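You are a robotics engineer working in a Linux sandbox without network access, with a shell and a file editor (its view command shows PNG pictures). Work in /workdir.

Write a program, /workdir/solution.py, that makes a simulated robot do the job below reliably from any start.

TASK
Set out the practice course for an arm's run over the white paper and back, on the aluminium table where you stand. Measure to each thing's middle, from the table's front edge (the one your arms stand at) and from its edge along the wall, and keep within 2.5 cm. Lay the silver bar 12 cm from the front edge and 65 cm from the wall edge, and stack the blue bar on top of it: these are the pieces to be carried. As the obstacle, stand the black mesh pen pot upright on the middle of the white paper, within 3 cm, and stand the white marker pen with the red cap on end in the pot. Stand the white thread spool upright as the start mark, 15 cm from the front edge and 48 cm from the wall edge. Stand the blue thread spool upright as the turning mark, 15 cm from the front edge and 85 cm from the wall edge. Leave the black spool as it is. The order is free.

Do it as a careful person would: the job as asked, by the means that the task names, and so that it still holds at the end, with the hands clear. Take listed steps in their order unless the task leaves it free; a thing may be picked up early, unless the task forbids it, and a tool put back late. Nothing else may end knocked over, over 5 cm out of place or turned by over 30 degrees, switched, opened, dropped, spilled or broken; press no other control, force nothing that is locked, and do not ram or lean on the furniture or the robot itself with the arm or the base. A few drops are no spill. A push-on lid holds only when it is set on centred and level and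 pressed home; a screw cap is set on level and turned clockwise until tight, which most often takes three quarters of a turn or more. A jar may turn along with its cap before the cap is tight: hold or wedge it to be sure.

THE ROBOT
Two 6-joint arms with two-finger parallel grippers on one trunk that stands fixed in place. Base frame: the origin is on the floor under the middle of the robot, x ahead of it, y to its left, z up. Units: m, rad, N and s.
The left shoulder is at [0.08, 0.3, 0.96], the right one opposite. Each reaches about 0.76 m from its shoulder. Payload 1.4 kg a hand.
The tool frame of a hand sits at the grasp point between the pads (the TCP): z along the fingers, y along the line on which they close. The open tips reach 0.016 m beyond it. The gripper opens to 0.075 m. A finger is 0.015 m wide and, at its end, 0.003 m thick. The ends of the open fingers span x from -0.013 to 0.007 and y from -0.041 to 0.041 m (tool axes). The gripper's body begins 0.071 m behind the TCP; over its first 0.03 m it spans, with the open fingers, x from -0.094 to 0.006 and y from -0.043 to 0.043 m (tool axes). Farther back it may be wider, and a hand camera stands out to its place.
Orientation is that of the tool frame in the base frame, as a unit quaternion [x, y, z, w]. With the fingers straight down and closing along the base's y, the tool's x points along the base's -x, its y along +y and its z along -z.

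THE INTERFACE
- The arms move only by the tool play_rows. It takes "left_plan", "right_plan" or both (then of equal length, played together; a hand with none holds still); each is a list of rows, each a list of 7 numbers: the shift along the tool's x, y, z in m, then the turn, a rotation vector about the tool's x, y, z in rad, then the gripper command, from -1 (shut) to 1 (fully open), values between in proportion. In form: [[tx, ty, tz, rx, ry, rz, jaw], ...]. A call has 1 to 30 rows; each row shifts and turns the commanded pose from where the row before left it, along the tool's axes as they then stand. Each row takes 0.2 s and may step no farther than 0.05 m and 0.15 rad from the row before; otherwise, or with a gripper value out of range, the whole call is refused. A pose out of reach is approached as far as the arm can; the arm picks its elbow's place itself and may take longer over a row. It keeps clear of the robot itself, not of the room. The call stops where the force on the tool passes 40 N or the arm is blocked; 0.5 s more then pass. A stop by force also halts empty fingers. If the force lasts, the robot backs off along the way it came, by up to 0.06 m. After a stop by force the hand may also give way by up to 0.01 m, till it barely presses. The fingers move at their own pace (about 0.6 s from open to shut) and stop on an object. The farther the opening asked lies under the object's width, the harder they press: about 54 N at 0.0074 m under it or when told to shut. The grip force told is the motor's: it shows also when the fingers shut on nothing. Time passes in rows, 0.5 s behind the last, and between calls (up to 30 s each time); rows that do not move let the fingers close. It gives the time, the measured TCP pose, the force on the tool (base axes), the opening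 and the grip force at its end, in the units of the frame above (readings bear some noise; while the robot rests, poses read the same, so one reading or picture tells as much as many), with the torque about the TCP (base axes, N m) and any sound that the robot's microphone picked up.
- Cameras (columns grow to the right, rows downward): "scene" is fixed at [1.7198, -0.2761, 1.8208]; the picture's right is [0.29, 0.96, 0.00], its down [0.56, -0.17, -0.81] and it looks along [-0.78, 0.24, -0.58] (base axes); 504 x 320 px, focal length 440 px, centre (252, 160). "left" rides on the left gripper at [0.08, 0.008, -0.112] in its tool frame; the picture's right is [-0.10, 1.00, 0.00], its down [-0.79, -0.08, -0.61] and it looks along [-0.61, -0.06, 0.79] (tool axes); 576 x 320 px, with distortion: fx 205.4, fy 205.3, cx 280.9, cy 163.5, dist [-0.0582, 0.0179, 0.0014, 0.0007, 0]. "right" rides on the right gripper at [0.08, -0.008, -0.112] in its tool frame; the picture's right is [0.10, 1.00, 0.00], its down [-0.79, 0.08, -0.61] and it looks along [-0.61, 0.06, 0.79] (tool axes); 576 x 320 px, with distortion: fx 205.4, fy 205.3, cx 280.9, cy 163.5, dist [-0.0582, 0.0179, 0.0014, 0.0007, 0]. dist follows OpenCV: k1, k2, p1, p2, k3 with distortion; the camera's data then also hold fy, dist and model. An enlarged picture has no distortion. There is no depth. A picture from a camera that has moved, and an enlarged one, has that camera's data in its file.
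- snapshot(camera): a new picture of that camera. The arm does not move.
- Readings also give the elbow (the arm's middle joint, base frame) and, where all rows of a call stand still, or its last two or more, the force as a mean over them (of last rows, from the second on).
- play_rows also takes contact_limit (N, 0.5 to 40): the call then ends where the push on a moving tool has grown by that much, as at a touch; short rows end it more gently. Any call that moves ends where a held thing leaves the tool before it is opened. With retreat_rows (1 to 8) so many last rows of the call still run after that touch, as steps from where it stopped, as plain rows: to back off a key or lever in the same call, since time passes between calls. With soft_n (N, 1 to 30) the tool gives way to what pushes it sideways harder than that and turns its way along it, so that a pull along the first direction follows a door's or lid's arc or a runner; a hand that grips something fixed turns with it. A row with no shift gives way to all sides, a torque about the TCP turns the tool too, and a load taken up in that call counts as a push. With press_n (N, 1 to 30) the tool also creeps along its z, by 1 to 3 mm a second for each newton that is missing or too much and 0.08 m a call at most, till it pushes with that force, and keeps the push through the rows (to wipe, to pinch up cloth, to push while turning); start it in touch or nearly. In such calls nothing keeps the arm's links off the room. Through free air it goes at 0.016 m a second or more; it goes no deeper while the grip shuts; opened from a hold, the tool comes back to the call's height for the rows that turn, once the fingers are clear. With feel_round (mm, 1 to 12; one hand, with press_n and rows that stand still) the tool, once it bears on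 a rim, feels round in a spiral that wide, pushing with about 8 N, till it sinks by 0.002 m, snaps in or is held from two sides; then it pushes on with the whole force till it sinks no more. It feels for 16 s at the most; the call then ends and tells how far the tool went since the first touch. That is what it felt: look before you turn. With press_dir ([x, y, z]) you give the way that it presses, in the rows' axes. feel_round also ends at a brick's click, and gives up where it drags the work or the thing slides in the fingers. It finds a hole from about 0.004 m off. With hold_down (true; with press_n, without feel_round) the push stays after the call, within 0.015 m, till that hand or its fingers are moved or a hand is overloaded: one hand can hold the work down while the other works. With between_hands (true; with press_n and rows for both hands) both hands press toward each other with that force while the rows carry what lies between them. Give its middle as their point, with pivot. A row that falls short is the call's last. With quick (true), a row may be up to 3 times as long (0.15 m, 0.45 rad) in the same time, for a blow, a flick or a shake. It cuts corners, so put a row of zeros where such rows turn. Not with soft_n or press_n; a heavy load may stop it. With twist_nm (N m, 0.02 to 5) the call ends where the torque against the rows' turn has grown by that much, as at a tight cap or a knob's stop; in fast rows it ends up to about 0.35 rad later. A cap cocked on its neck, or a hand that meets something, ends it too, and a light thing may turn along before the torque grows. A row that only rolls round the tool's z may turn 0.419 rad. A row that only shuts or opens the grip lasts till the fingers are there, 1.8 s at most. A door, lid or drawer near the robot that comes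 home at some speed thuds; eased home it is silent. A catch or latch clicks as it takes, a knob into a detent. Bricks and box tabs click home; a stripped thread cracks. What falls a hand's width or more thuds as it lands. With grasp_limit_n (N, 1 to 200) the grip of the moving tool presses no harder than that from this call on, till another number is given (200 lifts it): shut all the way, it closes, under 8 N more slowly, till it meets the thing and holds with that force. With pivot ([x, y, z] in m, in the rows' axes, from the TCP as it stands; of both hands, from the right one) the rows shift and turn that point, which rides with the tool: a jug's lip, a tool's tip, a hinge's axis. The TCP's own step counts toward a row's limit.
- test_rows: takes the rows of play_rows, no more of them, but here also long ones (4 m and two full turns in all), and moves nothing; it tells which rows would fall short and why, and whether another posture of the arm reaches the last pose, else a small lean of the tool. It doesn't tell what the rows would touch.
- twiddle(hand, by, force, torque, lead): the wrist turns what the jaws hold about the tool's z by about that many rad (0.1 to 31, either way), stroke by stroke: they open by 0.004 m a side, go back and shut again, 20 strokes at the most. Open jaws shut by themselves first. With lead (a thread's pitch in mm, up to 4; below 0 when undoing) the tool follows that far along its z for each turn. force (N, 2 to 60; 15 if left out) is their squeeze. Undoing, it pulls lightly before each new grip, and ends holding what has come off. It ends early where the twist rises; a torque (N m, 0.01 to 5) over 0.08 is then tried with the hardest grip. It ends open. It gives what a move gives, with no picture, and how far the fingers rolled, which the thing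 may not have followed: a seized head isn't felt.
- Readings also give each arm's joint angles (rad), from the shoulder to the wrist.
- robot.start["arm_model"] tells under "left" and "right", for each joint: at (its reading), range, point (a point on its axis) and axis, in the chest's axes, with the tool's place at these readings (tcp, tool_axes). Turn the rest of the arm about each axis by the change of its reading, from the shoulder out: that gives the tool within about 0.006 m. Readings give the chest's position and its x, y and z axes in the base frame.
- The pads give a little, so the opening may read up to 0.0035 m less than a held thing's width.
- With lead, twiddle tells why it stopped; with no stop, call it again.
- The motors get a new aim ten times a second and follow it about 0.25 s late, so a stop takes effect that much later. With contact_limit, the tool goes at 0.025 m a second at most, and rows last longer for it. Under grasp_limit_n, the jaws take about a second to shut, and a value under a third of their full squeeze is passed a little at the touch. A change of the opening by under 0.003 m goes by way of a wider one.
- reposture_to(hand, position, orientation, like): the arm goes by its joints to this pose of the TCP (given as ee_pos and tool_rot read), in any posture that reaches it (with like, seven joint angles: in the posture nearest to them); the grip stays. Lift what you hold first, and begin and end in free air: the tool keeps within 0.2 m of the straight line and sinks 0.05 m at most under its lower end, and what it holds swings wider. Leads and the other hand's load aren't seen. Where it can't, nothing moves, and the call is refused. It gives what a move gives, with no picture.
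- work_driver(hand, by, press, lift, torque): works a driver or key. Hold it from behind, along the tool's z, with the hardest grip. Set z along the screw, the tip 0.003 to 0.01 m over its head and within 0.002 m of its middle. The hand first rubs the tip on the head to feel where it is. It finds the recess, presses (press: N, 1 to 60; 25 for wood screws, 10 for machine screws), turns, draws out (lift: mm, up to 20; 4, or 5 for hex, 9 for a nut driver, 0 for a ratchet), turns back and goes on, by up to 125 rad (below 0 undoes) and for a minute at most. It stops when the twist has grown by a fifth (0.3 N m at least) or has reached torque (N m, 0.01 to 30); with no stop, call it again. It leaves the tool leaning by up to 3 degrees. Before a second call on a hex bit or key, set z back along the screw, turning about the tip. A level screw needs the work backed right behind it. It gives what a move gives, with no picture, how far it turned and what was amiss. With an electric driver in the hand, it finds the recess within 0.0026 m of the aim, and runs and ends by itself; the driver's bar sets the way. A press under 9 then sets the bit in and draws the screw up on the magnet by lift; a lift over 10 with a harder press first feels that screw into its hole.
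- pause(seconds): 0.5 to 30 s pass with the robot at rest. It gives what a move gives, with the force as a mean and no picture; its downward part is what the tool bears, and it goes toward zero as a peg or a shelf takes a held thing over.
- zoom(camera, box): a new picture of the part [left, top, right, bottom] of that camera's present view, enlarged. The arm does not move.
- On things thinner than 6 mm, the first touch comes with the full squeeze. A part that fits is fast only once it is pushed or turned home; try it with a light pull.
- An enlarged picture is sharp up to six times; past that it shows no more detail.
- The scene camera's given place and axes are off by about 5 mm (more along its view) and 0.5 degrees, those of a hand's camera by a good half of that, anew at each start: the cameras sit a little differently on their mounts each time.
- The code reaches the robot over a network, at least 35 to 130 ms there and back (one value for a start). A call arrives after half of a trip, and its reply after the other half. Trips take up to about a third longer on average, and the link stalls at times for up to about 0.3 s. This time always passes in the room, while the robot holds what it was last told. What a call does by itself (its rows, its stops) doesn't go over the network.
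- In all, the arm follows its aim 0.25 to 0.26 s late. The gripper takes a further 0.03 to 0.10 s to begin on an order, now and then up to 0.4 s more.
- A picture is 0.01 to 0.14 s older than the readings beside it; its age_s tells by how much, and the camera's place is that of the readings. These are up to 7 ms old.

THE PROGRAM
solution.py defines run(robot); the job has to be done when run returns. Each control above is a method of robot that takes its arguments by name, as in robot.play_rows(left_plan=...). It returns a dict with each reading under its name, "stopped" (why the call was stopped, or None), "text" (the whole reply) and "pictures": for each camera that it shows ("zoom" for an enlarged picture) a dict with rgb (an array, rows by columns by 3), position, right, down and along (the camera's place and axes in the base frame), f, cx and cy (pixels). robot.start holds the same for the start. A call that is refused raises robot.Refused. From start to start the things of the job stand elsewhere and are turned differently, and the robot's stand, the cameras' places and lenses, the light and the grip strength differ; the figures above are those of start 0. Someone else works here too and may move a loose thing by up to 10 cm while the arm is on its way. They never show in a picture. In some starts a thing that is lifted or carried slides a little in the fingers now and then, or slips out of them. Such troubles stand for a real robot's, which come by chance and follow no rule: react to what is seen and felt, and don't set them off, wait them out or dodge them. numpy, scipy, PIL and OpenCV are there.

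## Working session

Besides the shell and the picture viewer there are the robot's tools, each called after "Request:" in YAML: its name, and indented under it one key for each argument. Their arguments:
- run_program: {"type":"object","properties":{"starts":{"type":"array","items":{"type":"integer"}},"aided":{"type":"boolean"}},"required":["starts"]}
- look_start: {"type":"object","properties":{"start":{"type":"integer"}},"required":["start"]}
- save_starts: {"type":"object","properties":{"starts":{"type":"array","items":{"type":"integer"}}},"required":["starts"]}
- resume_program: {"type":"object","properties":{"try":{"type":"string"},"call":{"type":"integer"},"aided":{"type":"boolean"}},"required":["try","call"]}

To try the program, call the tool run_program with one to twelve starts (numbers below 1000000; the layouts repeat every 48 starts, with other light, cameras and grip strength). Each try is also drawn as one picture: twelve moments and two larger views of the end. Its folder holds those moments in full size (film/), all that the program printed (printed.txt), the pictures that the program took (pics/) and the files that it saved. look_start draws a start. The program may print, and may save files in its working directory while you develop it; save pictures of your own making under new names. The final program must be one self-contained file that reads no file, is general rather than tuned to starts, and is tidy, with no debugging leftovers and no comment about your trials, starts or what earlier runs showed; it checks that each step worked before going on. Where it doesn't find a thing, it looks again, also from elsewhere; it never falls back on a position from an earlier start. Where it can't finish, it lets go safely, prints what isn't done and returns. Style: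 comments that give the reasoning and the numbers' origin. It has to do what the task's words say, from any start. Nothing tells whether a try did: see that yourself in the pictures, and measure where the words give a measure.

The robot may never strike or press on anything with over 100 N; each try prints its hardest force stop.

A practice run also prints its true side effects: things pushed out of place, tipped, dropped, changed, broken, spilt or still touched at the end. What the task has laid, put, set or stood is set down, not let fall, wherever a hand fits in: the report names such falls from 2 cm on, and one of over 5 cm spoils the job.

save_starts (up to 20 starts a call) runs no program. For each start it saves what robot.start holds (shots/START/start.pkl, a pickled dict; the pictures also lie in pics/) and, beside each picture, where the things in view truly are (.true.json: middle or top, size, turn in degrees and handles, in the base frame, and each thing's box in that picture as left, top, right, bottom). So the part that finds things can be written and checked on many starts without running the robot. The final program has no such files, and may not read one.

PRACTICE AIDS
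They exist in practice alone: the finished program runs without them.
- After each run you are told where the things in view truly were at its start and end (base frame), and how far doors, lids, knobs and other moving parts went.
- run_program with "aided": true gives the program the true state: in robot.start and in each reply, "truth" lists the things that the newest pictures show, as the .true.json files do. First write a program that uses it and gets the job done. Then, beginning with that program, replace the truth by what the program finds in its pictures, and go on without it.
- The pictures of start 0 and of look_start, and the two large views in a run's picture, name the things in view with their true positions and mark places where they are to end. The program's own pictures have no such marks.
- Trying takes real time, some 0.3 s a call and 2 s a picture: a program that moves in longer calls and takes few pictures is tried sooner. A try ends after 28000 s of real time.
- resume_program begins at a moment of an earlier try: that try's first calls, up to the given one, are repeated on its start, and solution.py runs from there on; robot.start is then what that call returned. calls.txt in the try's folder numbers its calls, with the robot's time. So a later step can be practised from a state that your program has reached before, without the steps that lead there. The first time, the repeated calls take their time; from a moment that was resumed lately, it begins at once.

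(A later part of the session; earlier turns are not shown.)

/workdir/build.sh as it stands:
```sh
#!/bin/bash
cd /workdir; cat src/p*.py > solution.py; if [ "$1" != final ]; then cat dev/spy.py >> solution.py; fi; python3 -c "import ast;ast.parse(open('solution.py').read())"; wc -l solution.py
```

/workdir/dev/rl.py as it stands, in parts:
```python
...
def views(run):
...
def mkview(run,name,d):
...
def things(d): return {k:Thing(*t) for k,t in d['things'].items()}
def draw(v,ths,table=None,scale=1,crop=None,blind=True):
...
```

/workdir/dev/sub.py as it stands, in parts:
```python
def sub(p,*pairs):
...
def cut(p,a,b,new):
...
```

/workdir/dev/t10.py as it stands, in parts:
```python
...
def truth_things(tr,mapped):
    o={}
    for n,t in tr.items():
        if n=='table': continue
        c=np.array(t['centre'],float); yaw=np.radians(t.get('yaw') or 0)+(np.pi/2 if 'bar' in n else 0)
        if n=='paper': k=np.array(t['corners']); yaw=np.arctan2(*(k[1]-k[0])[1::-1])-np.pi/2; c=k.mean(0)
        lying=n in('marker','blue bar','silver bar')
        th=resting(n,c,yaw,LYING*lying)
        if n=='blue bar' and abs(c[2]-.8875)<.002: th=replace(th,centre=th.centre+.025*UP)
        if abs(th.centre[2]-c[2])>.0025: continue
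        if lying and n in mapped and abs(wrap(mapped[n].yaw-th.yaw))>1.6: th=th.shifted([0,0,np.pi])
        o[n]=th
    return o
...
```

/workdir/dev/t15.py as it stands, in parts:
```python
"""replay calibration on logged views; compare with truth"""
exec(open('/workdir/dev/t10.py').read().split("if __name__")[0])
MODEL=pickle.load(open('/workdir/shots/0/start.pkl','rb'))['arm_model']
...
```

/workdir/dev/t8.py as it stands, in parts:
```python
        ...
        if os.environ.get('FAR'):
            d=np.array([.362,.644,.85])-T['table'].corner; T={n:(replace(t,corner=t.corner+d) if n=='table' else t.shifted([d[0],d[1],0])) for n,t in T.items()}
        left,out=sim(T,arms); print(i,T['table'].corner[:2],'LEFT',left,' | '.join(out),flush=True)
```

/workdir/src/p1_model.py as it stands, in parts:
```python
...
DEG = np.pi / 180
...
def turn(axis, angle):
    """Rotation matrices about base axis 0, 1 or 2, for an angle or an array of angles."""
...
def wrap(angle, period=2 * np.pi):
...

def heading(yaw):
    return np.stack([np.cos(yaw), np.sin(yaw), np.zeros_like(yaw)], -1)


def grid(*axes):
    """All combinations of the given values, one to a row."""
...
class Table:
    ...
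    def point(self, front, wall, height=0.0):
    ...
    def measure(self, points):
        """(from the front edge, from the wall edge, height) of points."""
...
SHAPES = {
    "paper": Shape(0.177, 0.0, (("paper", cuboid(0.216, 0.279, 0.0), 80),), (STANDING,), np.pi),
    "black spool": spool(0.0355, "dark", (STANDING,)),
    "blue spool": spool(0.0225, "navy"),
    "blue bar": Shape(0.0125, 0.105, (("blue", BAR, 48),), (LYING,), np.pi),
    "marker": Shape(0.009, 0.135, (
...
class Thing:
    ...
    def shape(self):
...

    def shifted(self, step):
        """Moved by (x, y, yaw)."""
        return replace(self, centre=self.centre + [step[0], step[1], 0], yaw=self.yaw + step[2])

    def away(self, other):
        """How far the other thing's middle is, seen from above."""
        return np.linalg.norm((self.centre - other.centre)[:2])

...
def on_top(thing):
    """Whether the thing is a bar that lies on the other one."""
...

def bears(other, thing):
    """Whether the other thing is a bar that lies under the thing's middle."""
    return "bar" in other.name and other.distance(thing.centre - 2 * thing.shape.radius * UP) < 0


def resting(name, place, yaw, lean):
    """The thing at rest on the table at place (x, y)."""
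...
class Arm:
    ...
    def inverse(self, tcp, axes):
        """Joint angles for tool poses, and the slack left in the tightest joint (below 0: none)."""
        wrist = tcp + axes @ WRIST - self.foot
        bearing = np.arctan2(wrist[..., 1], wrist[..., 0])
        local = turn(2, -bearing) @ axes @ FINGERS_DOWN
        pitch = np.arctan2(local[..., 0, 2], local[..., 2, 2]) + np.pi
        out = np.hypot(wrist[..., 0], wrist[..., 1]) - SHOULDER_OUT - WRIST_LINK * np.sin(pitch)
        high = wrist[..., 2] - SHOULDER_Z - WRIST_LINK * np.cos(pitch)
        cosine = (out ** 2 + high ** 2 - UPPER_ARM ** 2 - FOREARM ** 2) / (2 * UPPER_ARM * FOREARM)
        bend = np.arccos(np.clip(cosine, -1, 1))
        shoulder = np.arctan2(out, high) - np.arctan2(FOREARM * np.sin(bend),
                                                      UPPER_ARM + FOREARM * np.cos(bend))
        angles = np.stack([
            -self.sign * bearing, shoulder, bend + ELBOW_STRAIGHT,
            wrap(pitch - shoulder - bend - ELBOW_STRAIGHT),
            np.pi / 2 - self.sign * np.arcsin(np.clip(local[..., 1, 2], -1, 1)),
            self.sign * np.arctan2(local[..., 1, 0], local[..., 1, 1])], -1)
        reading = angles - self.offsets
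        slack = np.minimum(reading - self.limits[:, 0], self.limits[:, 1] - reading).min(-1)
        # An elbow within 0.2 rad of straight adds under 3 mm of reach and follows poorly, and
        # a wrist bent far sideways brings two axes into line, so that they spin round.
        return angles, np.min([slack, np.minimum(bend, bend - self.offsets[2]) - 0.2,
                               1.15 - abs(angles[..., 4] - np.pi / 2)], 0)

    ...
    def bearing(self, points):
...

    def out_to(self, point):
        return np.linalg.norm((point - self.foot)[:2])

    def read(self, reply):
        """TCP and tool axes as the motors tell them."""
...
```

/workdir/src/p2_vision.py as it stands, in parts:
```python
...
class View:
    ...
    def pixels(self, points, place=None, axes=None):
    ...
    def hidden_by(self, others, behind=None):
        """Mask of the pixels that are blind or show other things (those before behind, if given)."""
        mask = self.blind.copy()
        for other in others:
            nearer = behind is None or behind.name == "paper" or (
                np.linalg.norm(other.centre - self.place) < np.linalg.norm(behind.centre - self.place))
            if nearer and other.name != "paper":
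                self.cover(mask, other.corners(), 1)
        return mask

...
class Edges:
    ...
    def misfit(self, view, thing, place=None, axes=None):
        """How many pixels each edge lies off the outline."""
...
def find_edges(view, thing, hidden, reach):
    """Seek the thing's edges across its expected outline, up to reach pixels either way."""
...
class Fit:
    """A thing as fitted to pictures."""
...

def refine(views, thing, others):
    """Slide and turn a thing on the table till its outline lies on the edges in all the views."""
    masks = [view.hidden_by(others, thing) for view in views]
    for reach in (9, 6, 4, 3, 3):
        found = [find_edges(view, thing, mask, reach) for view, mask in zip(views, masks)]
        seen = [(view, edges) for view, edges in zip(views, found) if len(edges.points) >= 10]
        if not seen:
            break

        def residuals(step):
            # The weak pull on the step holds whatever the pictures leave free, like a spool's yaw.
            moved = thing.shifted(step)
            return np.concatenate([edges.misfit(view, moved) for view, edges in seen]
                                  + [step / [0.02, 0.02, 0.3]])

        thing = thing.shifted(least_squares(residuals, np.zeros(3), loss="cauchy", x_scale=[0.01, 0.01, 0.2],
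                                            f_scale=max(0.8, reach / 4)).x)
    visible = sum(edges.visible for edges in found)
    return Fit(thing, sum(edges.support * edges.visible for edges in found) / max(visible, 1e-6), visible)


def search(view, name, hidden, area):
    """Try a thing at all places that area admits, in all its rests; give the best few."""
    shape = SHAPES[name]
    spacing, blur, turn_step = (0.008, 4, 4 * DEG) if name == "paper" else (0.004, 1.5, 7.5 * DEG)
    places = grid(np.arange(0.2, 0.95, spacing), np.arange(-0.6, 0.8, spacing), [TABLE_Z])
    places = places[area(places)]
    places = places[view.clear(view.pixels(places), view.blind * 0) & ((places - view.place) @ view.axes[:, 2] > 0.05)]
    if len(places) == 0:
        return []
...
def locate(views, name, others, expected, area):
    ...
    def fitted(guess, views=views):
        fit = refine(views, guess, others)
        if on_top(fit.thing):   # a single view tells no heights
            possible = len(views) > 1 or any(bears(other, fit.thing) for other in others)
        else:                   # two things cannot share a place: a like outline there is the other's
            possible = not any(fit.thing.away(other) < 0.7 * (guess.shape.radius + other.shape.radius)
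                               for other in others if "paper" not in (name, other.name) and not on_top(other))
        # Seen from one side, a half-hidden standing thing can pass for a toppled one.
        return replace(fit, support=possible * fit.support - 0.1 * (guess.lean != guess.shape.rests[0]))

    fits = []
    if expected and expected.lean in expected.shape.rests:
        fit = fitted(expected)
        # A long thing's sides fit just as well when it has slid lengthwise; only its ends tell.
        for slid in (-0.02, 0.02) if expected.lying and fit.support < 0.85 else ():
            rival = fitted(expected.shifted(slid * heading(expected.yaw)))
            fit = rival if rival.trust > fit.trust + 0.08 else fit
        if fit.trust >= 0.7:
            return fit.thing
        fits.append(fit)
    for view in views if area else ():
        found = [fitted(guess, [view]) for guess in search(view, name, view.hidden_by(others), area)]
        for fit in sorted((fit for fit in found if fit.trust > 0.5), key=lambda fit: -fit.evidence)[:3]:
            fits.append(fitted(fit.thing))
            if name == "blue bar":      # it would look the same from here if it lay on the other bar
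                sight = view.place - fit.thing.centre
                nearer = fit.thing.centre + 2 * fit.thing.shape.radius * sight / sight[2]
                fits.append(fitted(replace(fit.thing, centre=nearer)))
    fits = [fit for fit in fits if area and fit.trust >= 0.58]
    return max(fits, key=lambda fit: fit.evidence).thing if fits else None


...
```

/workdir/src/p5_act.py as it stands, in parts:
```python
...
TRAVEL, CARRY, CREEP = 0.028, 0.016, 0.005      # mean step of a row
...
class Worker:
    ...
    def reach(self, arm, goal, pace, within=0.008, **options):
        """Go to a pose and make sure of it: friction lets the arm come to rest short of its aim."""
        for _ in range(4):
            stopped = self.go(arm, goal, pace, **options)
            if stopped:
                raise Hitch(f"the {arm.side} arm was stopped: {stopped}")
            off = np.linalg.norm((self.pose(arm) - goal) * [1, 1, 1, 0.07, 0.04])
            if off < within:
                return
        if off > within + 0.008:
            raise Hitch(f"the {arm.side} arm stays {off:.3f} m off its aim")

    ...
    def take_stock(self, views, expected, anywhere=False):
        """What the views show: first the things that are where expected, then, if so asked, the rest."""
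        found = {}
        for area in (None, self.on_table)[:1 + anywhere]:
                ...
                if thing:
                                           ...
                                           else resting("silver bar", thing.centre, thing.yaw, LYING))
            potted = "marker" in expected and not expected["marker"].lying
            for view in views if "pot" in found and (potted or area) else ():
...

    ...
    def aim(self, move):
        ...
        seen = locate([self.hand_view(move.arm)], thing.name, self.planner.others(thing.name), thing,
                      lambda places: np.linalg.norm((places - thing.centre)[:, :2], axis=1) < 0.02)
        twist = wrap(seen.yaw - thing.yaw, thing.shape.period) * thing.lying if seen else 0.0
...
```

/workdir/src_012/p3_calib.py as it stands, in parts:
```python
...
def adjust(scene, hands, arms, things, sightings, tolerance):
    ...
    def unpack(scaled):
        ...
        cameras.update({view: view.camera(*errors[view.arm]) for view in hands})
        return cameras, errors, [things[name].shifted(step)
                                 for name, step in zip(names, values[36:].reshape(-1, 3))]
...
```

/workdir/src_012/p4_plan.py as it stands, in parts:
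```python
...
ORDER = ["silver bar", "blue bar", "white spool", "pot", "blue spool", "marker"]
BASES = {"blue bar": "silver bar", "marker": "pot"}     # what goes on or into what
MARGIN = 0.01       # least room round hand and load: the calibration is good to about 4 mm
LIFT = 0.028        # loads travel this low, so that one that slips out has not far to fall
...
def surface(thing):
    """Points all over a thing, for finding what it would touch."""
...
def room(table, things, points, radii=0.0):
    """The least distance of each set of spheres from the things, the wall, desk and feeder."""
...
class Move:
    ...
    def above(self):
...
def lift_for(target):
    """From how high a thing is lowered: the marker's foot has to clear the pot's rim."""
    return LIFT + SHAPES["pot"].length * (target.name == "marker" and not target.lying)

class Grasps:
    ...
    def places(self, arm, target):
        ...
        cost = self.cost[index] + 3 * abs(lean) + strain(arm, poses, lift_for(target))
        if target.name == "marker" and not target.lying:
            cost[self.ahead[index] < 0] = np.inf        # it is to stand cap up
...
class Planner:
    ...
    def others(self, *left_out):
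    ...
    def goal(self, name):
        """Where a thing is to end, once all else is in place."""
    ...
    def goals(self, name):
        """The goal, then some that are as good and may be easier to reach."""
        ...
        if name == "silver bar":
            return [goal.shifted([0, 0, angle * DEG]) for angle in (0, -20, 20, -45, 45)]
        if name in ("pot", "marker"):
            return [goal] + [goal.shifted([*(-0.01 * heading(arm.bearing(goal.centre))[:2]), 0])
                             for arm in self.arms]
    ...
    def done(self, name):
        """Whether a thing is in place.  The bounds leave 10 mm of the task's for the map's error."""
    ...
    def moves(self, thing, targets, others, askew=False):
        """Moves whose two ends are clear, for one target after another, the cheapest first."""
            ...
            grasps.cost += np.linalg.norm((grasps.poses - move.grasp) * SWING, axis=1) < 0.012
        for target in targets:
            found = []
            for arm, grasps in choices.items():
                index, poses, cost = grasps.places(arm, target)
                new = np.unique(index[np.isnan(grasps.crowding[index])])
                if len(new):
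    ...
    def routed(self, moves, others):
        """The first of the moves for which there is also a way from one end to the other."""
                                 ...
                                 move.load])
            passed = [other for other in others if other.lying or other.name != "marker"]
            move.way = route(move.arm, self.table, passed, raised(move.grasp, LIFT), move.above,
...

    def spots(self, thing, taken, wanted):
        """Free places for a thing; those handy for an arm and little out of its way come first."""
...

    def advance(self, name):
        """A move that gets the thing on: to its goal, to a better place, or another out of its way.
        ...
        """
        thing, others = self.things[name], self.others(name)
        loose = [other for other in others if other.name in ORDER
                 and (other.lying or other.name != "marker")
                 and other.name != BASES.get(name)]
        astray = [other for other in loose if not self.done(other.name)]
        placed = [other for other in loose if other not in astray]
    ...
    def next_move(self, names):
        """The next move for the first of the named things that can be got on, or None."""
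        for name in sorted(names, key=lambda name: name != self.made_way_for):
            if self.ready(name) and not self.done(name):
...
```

```bash
cd /workdir && cat > /tmp/e.py <<'E'
exec(open('/workdir/dev/sub.py').read())
sub('src/p2_vision.py',('''for other in others if "paper" not in (name, other.name) and not on_top(other))''','''for other in others if "paper" not in (name, other.name) and not rides(other))'''))
sub('src/p1_model.py',('''def bears(other''','''def in_pot(thing):
    return thing.name == "marker" and not thing.lying


def rides(thing):
    """Whether the thing is on or in another."""
    return on_top(thing) or in_pot(thing)


def bears(other'''))
sub('src/p5_act.py',('potted = "marker" in expected and not expected["marker"].lying','potted = any(map(in_pot, expected.values()))'))
sub('src/p4_plan.py',('(target.name == "marker" and not target.lying)','in_pot(target)'),
('if target.name == "marker" and not target.lying:','if in_pot(target):'),
('passed = [other for other in others if other.lying or other.name != "marker"]','passed = [other for other in others if not in_pot(other)]'),
('''if other.name in ORDER
                 and (other.lying or other.name != "marker")
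                 and other.name != BASES.get(name)]''','''
                 if other.name in ORDER and other.name != BASES.get(name) and not in_pot(other)]'''),
('for other in others \n','for other in others\n'))
E
python3 /tmp/e.py; cat > /tmp/a.py <<'E'
exec(open("/workdir/dev/t15.py").read().rsplit("if __name__",1)[0])
ims=[]
for run,N,nm in (('012_start0',133,'silver bar'),('012_start13',164,'white spool'),('012_start7',398,'marker'),('012_start11',179,'pot')):
    for n,name,d,tr in views(run):
        if n==N:
            v=mkview(run,name,d); E=things(d); t=E[nm]; f=refine([v],t,[x for x in E.values() if x is not t]); print(run,nm,f.support,f.visible,f.thing.away(t))
            im=draw(v,[t],None,2,(t.centre,200),True) if 'scene' in name else draw(v,[t],None,1.25,None,True)[:,110:610]
            ims.append(cv2.resize(im,(int(im.shape[1]*400/im.shape[0]),400)))
cv2.imwrite('/tmp/x.png',np.vstack([np.hstack(ims[:2]),np.hstack(ims[2:])[:,50:950]]))
E
python3 /tmp/a.py
```

```text
012_start0 silver bar 0.5490740740740742 1.0 0.006826472531263443
012_start13 white spool 0.41363636363636364 1.0 0.0040184833189302275
012_start7 marker 0.5 1.0 0.002862529610483834
012_start11 pot 0.9722222222222222 0.5 0.01155114228947225
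```

View /tmp/x.png

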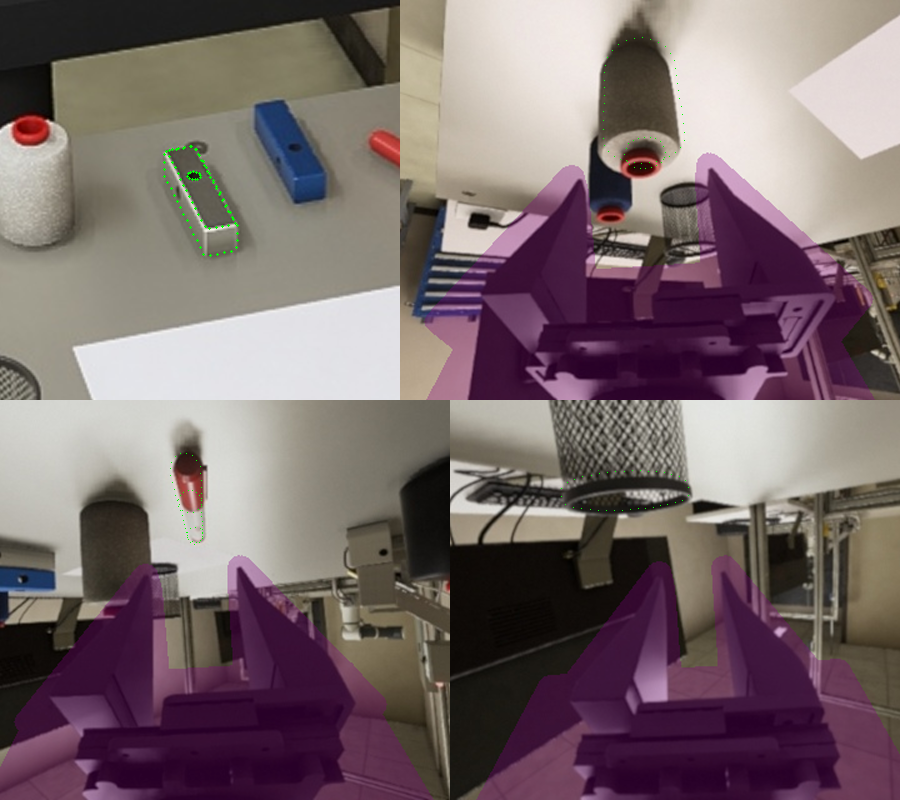

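```bash
cd /workdir && cat > /tmp/e.py <<'E'
exec(open('/workdir/dev/sub.py').read())
cut('src/p2_vision.py','def refine(views','def search(view','''def slide(views, masks, thing, reaches):
    """Slide and turn a thing till its outline lies on the edges found within so many pixels."""
    # The weak pull on the step holds whatever the pictures leave free, like a spool's yaw.
    # A lone hand camera may be a few millimetres too high or low, so the height gives a little.
    spread = np.array([0.02, 0.02, 0.3, 0.003 if isinstance(views[0], HandView) else 1e-5])
    for reach in reaches:
        found = [find_edges(view, thing, mask, reach) for view, mask in zip(views, masks)]
        seen = [(view, edges) for view, edges in zip(views, found) if len(edges.points) >= 10]
        if not seen:
            break

        def residuals(scaled):
            moved = thing.shifted(*scaled * spread)
            return np.concatenate([edges.misfit(view, moved) for view, edges in seen] + [scaled])

        fit = least_squares(residuals, np.zeros(4), loss="cauchy", f_scale=max(0.8, reach / 4))
        thing = thing.shifted(*fit.x * spread)
    visible = sum(edges.visible for edges in found)
    return Fit(thing, sum(edges.support * edges.visible for edges in found) / max(visible, 1e-6), visible)


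def refine(views, thing, others):
    """The best fit near a thing's supposed place.  A wide search comes second, as it can stray."""
    masks = [view.hidden_by(others, thing) for view in views]
    near = slide(views, masks, thing, (4, 3, 3))
    if near.support > 0.9:
        return near
    return max(near, slide(views, masks, thing, (9, 6, 4, 3, 3)), key=lambda fit: fit.support)


''')
sub('src/p1_model.py',('''    def shifted(self, step):
        """Moved by (x, y, yaw)."""
        return replace(self, centre=self.centre + [step[0], step[1], 0], yaw=self.yaw + step[2])''',
'''    def shifted(self, x, y, yaw=0.0, z=0.0):
        return replace(self, centre=self.centre + [x, y, z], yaw=self.yaw + yaw)'''))
sub('src/p2_vision.py',('expected.shifted(slid * heading(expected.yaw))','expected.shifted(*slid * heading(expected.yaw)[:2])'))
sub('src/p3_calib.py',('things[name].shifted(step)','things[name].shifted(*step)'))
sub('src/p4_plan.py',('goal.shifted([0, 0, angle * DEG])','goal.shifted(0, 0, angle * DEG)'),
('goal.shifted([*(-0.01 * heading(arm.bearing(goal.centre))[:2]), 0])','goal.shifted(*-0.01 * heading(arm.bearing(goal.centre))[:2])'))
sub('dev/t10.py',('th.shifted([0,0,np.pi])','th.shifted(0,0,np.pi)'))
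sub('dev/t8.py',('t.shifted([d[0],d[1],0])','t.shifted(d[0],d[1])'))
E
python3 /tmp/e.py; grep -n "shifted(\[" src/*.py; export OMP_NUM_THREADS=1; (python3 dev/t24.py 012_start{0,2,7,8,11,13} > /tmp/o1 2>&1 &  python3 dev/t24.py 012_start{15,16,17,18,19,20} > /tmp/o2 2>&1; wait); cat /tmp/o1 /tmp/o2
```

```text
start0
start2
start7 323:['white spool'] aim398:marker None
start8
start11 aim179:pot 12
start13 aim164:white spool 9
start15
start16
start17 aim163:blue bar 17 aim387:pot 8
start18 aim180:white spool 8 387:['marker'] aim415:marker None 463:['blue bar', 'silver bar'] 514:['marker', 'blue bar', 'silver bar'] 565:['marker', 'silver bar'] aim575:marker None 597:['silver bar'] aim607:marker None 629:['silver bar'] aim639:marker None 659:['silver bar'] aim669:marker None 693:['silver bar'] aim703:marker None 725:['silver bar']
start19 aim321:marker 9 422:['blue bar', 'silver bar'] aim431:marker 9
start20
```

```bash
cd /workdir && cat > /tmp/e.py <<'E'
exec(open('/workdir/dev/sub.py').read())
sub('src/p2_vision.py',('''            fits.append(fitted(fit.thing))
            if name == "blue bar":      # it would look the same from here if it lay on the other bar
                sight = view.place - fit.thing.centre
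                nearer = fit.thing.centre + 2 * fit.thing.shape.radius * sight / sight[2]
                fits.append(fitted(replace(fit.thing, centre=nearer)))
''','''            guess = resting(name, fit.thing.centre, fit.thing.yaw, fit.thing.lean)
            fits.append(fitted(guess))
            if name == "blue bar":      # it would look the same from here if it lay on the other bar
                sight = view.place - guess.centre
                fits.append(fitted(replace(guess, centre=guess.centre + 2 * guess.shape.radius * sight / sight[2])))
'''))
sub('src/p1_model.py',('''        # An elbow within 0.2 rad of straight adds under 3 mm of reach and follows poorly, and
        # a wrist bent far sideways brings two axes into line, so that they spin round.
        return angles, np.min([slack, np.minimum(bend, bend - self.offsets[2]) - 0.2,
                               1.15 - abs(angles[..., 4] - np.pi / 2)], 0)''',
'''        # An elbow within 0.2 rad of straight adds under 3 mm of reach and follows poorly.  A wrist
        # bent far sideways brings two axes into line, and makes a stretched arm sway.
        sideways = abs(angles[..., 4] - np.pi / 2)
        elbow = np.minimum(bend, bend - self.offsets[2]) - 0.2 - (sideways - 0.4).clip(0)
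        return angles, np.min([slack, elbow, 1.15 - sideways], 0)'''),
('''    def out_to(self, point):
        return np.linalg.norm((point - self.foot)[:2])''','''    def out_to(self, points):
        return apart(points, self.foot)'''),
('''        """How far the other thing's middle is, seen from above."""
        return np.linalg.norm((self.centre - other.centre)[:2])''','''        return apart(self.centre, other.centre)'''),
('''def heading(yaw):''','''def apart(points, others):
    """Distances as seen from above."""
    return np.linalg.norm((points - others)[..., :2], axis=-1)


def heading(yaw):'''))
sub('src/p5_act.py',('lambda places: np.linalg.norm((places - thing.centre)[:, :2], axis=1) < 0.02','lambda places: apart(places, thing.centre) < 0.02'),
('''            if off < within:
                return
''','''            if off < within:
                return
            pace = CREEP    # a quick short step would set the soft arm swinging
'''))
cut('src/p4_plan.py','    def spots(self','    def advance(self','''    def then(self, name):
        """What will stand on the table when the thing's turn comes, later things aside."""
        earlier = [self.things[other] if self.done(other) else self.goal(other)
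                   for other in ORDER[:ORDER.index(name)]]
        return earlier + self.others(*ORDER)

    def can_wait(self, thing):
        """Whether the thing, left where it is, can be taken to its goal when its turn comes."""
        then = self.then(thing.name)
        return (room(self.table, then, surface(thing)) > 0.03
                and any(self.moves(thing, self.goals(thing.name), then)))

    def spots(self, thing, taken):
        """Other free places for a thing: first the roomy and handy ones that are little out of its way."""
        goal = self.goal(thing.name)
        yaws = np.arange(-180, 180, 22.5) * DEG if thing.lying else [0.0]
        front, wall, yaw = grid(np.arange(0.06, 0.34, 0.03), np.arange(0.15, 1.1, 0.03), yaws).T
        places = self.table.point(front, wall)
        points = surface(resting(thing.name, (0, 0), 0.0, thing.lean)) @ turn(2, -yaw)
        points += places[:, None] * [1, 1, 0]
        gap = room(self.table, taken, points)
        free = ((gap > 0.04) & (self.table.measure(points)[..., 0].min(1) > 0.035)
                & (apart(places, self.things["paper"].centre) > 0.17)
                & ((apart(places, thing.centre) > 0.025) | thing.lying & (abs(wrap(yaw - thing.yaw)) > 0.4)))
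        # A lying thing is handiest 0.4 m out and pointing away.  A standing one should be in
        # easy reach both of the arm that brings it and of the one that takes it on.
        if thing.lying:
            awkward = np.min([abs(arm.out_to(places) - 0.4) + 0.04 * abs(wrap(yaw - arm.bearing(places)))
                              for arm in self.arms], 0)
        else:
            nearest = [min(self.arms, key=lambda arm: arm.out_to(end.centre)) for end in (thing, goal)]
            awkward = np.max([arm.out_to(places) - 0.52 for arm in nearest], 0).clip(0)
        cost = (awkward + 0.25 * (apart(places, thing.centre) + apart(places, goal.centre))
                + 3 * (0.08 - gap).clip(0))
        return [resting(thing.name, places[i], yaw[i], thing.lean) for i in np.argsort(cost) if free[i]]

    def park(self, thing, others, wanted=None):
        """A move to a place where the thing can wait, out of the way of the wanted move."""
        spots = (spot for spot in self.spots(thing, others + self.then(thing.name))[:1000]
                 if not wanted or wanted.gap(spot) > 3 * MARGIN)
        last = None
        for move in islice(self.moves(thing, spots, others, askew=True), 200):
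            if move.target is not last:
                last, suits = move.target, self.can_wait(move.target)
            if suits and self.routed([move], others):
                return move
        return None

''')
sub('src/p4_plan.py',('''        thing, others = self.things[name], self.others(name)
        loose''','''        thing, others = self.things[name], self.others(name)
        for other in others:
            if on_top(other) and bears(thing, other):
                return self.park(other, self.others(other.name))
        loose'''),
('''        for name in sorted(names, key''','''        # The marker goes last and lies low, so it must not get walled in by the others.
        marker = self.things.get("marker") if "marker" in names and not self.made_way_for else None
        if marker and marker.lying and not self.done("pot") and not self.can_wait(marker):
            if move := self.park(marker, self.others("marker")):
                return move
        for name in sorted(names, key'''),
('''        for target in targets:
            found = []
''','''        for target in targets:
            if all(np.isinf(grasps.crowding).all() for grasps in choices.values()):
                return
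            found = []
'''),
('''    """From how high a thing is lowered: the marker's foot has to clear the pot's rim."""
    return LIFT + SHAPES["pot"].length * in_pot(target)''','''    """From how high a thing is lowered.  The marker has to clear the pot's rim even if it slides."""
    return LIFT + (SHAPES["pot"].length + 0.015) * in_pot(target)'''))
E
python3 /tmp/e.py; ./build.sh; cd dev; export OMP_NUM_THREADS=1; (timeout 550 python3 t8.py 0 1 2 3 4 5 6 7 8 9 10 11 12 13 15 > /tmp/o1 2>&1 & timeout 550 python3 t8.py 16 17 18 19 20 21 22 23 24 25 26 27 28 29 30 31 > /tmp/o2 2>&1; wait); cat /tmp/o1 /tmp/o2 | sed 's/ w[0-9]//g'
```

```text
1776 solution.py
0 [0.362 0.744] LEFT [] L:mam*(0.09,0.30) t10 | L:sib t55 | L:blb*(0.09,0.51) t50 sk30 | L:blb t20 h6 | L:whs t25 h8 | R:pop*(0.09,0.78) t65 | L:pop t65 | R:bls t20 | L:mam t15/95 h25
1 [0.312 0.694] LEFT [] L:mam*(0.12,0.30) t-15 | L:sib t55 | L:blb t30 h5 | L:whs t30 h8 | R:pop t65 | R:bls t15 | L:mam t10/90 h25
2 [0.362 0.744] LEFT [] L:mam*(0.09,0.36) t10 | L:sib t55 | L:blb t40 h5 | L:whs t30 h8 | L:pop t65 | R:bls t25 | L:mam t15/95 h25
3 [0.312 0.744] LEFT [] L:mam*(0.15,0.57) t15 | L:sib t50 | L:blb t50 h5 | L:whs t25 h8 | L:pop t65 | R:bls t20 | L:mam t15/95 h25
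4 [0.312 0.644] LEFT [] L:mam*(0.12,0.21) t15 | R:sib t55 | L:blb t40 h5 | L:whs t40 h5 | R:pop t60 | R:bls t15 | L:mam t15/95 h25
5 [0.312 0.644] LEFT [] L:mam*(0.09,0.54) t20 | R:sib t55 | L:blb t50 h5 | L:whs t35 h8 | R:pop t60 | R:bls t15 | L:mam t15/95 h25
6 [0.312 0.744] LEFT [] L:mam*(0.15,0.36) t30 | L:sib t50 | L:blb t50 h5 | L:whs t30 | R:pop*(0.15,0.78) t55 | L:pop t50 | R:bls t20 | L:mam t15/95 h25
7 [0.312 0.744] LEFT [] L:mam*(0.12,0.30) t10 | L:sib t50 | L:blb t35 h5 | L:whs t30 h5 | L:pop t55 | R:bls t20 | L:mam t15/95 h25
8 [0.312 0.744] LEFT [] L:mam*(0.12,0.30) t5 | L:sib t50 | L:blb*(0.15,0.45) t50 sk-15 | L:blb t20 h5 | L:whs t20 h8 | R:pop*(0.15,0.78) t35 | L:pop t50 | R:bls t20 | L:mam t15/95 h25
9 [0.312 0.744] LEFT [] L:sib t40 | L:blb t50 h5 | L:whs t25 h5 | R:pop*(0.21,0.78) t55 | L:pop t50 | R:bls t20 | L:mam t15/95 h25
10 [0.312 0.744] LEFT [] L:mam*(0.15,0.36) t15 | L:sib t50 | L:blb t40 h5 | L:whs t25 h5 | R:pop*(0.15,0.78) t60 | L:pop t50 | R:bls t20 | L:mam t15/95 h25
11 [0.312 0.744] LEFT [] L:mam*(0.12,0.30) t5 | L:sib t50 | L:blb t45 h5 | L:whs t20 h8 | R:pop*(0.15,0.78) t30 | L:pop t50 | R:bls t20 | L:mam t5/95 h25
12 [0.312 0.794] LEFT [] L:mam*(0.15,0.57) t5 | L:sib t45 | L:blb*(0.15,0.45) t50 sk30 | L:blb t20 h5 | L:whs t20 h8 | L:pop t55 | R:bls t20 | L:mam t10/90 h25
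13 [0.312 0.744] LEFT [] L:mam*(0.15,0.57) t10 | L:sib t50 | L:blb t20 h5 | L:whs t30 h5 | R:pop*(0.15,0.78) t40 | L:pop t50 | R:bls t20 | L:mam t15/95 h25
15 [0.362 0.794] LEFT [] L:mam*(0.09,0.36) t15 | L:sib t55 | L:blb t25 h5 | L:whs t30 h8 | R:pop*(0.12,0.81) t55 | L:pop t60 | R:bls t25 | L:mam t15/95 h25
16 [0.312 0.744] LEFT [] L:mam*(0.12,0.27) t10 | L:sib t50 | L:blb t20 h5 | L:whs t30 | R:pop*(0.15,0.78) t65 | L:pop t50 | R:bls t20 | L:mam t15/95 h25
17 [0.362 0.744] LEFT [] L:mam*(0.09,0.36) t35 | L:sib t55 | L:blb*(0.09,0.54) t45 sk-30 | L:blb t20 h6 | L:whs t35 h8 | R:pop*(0.09,0.78) t40 | L:pop t65 | R:bls t20 | L:mam t15/95 h25
18 [0.312 0.744] LEFT [] L:mam*(0.12,0.36) t5 | L:sib t50 | L:blb t50 h5 | L:whs t30 | R:pop*(0.15,0.78) t50 | L:pop t50 | R:bls t20 | L:mam t15/95 h25
19 [0.312 0.794] LEFT [] L:mam*(0.09,0.30) t5 | L:sib t50 | L:blb t30 h5 | L:whs t25 | L:pop t65 | R:bls t20 | L:mam t10/90 h25
20 [0.362 0.694] LEFT [] L:mam*(0.09,0.33) t10 | L:sib t55 | L:blb*(0.09,0.51) t50 sk30 | L:blb t25 h6 | L:whs t30 h8 | R:pop*(0.09,0.78) t35 | L:pop t65 | R:bls t20 | L:mam t10/90 h25
21 [0.312 0.694] LEFT [] L:mam*(0.15,0.33) t5 | L:sib t50 | L:blb*(0.12,0.54) t35 sk30 | L:blb t25 h6 | L:whs t25 h8 | R:pop t65 | R:bls t15 | L:mam t15/95 h25
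22 [0.312 0.744] LEFT [] L:mam*(0.12,0.30) t5 | L:sib t50 | L:blb*(0.15,0.48) t40 sk-30 | L:blb t20 h5 | L:whs t30 | R:pop*(0.15,0.78) t35 | L:pop t50 | R:bls t20 | L:mam t5/95 h25
23 [0.312 0.644] LEFT [] L:mam*(0.15,0.36) t15 | R:sib t55 | L:blb*(0.12,0.51) t45 sk-15 | L:blb t30 h6 | L:whs t35 h8 | R:pop t60 | R:bls t20 | L:mam t15/95 h25
24 [0.362 0.744] LEFT [] L:mam*(0.09,0.36) t35 | L:sib t55 | L:blb t50 h5 | L:whs t30 h8 | R:pop*(0.09,0.78) t35 | L:pop t65 | R:bls t20 | L:mam t15/95 h25
25 [0.312 0.644] LEFT [] R:mam*(0.12,0.75) t30 | R:sib t55 | L:blb t45 h5 | R:whs t45 | R:pop t60 | R:bls t15 | R:mam t15/95 h25
26 [0.362 0.794] LEFT [] L:mam*(0.06,0.33) t-20 | L:sib t55 | L:blb t45 h5 | L:whs t35 | R:pop*(0.12,0.81) t65 | L:pop t60 | R:bls t25 | L:mam t10/90 h25
27 [0.312 0.744] LEFT [] L:sib t50 | L:blb t40 h5 | L:whs t25 h5 | L:pop t65 | R:bls t20 | L:mam t15/95 h25
28 [0.312 0.794] LEFT [] L:mam*(0.12,0.36) t10 | L:sib t50 | L:blb t30 h5 | L:whs t25 | R:pop*(0.15,0.81) t50 | L:pop t50 | R:bls t20 | L:mam t15/95 h25
29 [0.312 0.694] LEFT [] L:mam*(0.15,0.57) t20 | L:sib t55 | L:blb t30 h5 | L:whs t25 h8 | R:pop t65 | R:bls t15 | L:mam t15/95 h25
30 [0.312 0.694] LEFT [] L:mam*(0.15,0.36) t10 | L:sib t55 | L:blb*(0.12,0.54) t40 sk-45 | L:blb t50 h6 | L:whs t25 h8 | R:pop t65 | R:bls t15 | L:mam t15/95 h25
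31 [0.312 0.744] LEFT [] L:mam*(0.12,0.30) t10 | L:sib t50 | L:blb t55 h5 | L:whs t25 h8 | R:pop*(0.15,0.78) t55 | L:pop t50 | R:bls t20 | L:mam t15/95 h25
```

```bash
cd /workdir && sed -i 's/+ 3 \* (0.08 - gap).clip(0))/+ 5 * (0.08 - gap).clip(0))/' src/p4_plan.py && ./build.sh && cd dev; export OMP_NUM_THREADS=1; (FAR=1 timeout 280 python3 t8.py 4 5 23 > /tmp/o1 2>&1 & FAR=1 timeout 280 python3 t8.py 25 20 3 > /tmp/o2 2>&1; wait); cat /tmp/o1 /tmp/o2 | sed 's/ w[0-9]//g'
```

```text
1776 solution.py
4 [0.362 0.644] LEFT ['silver bar', 'blue bar', 'pot', 'marker'] L:mam*(0.09,0.27) t10 | L:whs t50 | R:bls t20
5 [0.362 0.644] LEFT ['silver bar', 'blue bar', 'pot', 'blue spool', 'marker'] L:mam*(0.09,0.33) t30 | L:whs t40 | R:pop*(0.09,0.78) t50 4s | R:pop*(0.12,0.78) t20 9s | R:pop*(0.09,0.78) t20 9s | R:pop*(0.12,0.78) t20 9s | R:pop*(0.09,0.78) t20 9s | R:pop*(0.12,0.78) t20 9s | R:pop*(0.09,0.78) t20 9s | R:pop*(0.12,0.78) t20 9s | R:pop*(0.09,0.78) t20 9s | R:pop*(0.12,0.78) t20 10s
23 [0.362 0.644] LEFT [] L:mam*(0.12,0.36) t30 | L:sib*(0.09,0.51) t55 sk-15 | L:sib t25 | L:blb*(0.09,0.51) t50 sk-30 | L:blb t30 h6 | L:whs t45 h8 | R:pop*(0.09,0.78) t60 | L:pop t65 | R:bls t25 | L:mam t15/95 h25
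25 [0.362 0.644] LEFT ['silver bar', 'blue bar', 'pot', 'blue spool', 'marker'] R:mam*(0.06,0.99) t45 h13 3s | R:whs t50 | R:pop*(0.09,0.78) t55 4s | R:pop*(0.12,0.78) t20 9s | R:pop*(0.09,0.78) t20 9s | R:pop*(0.12,0.78) t20 9s | R:pop*(0.09,0.78) t20 9s | R:pop*(0.12,0.78) t20 10s | R:pop*(0.09,0.78) t20 9s | R:pop*(0.12,0.78) t20 9s | R:pop*(0.09,0.78) t20 9s | R:pop*(0.12,0.78) t20 9s
```

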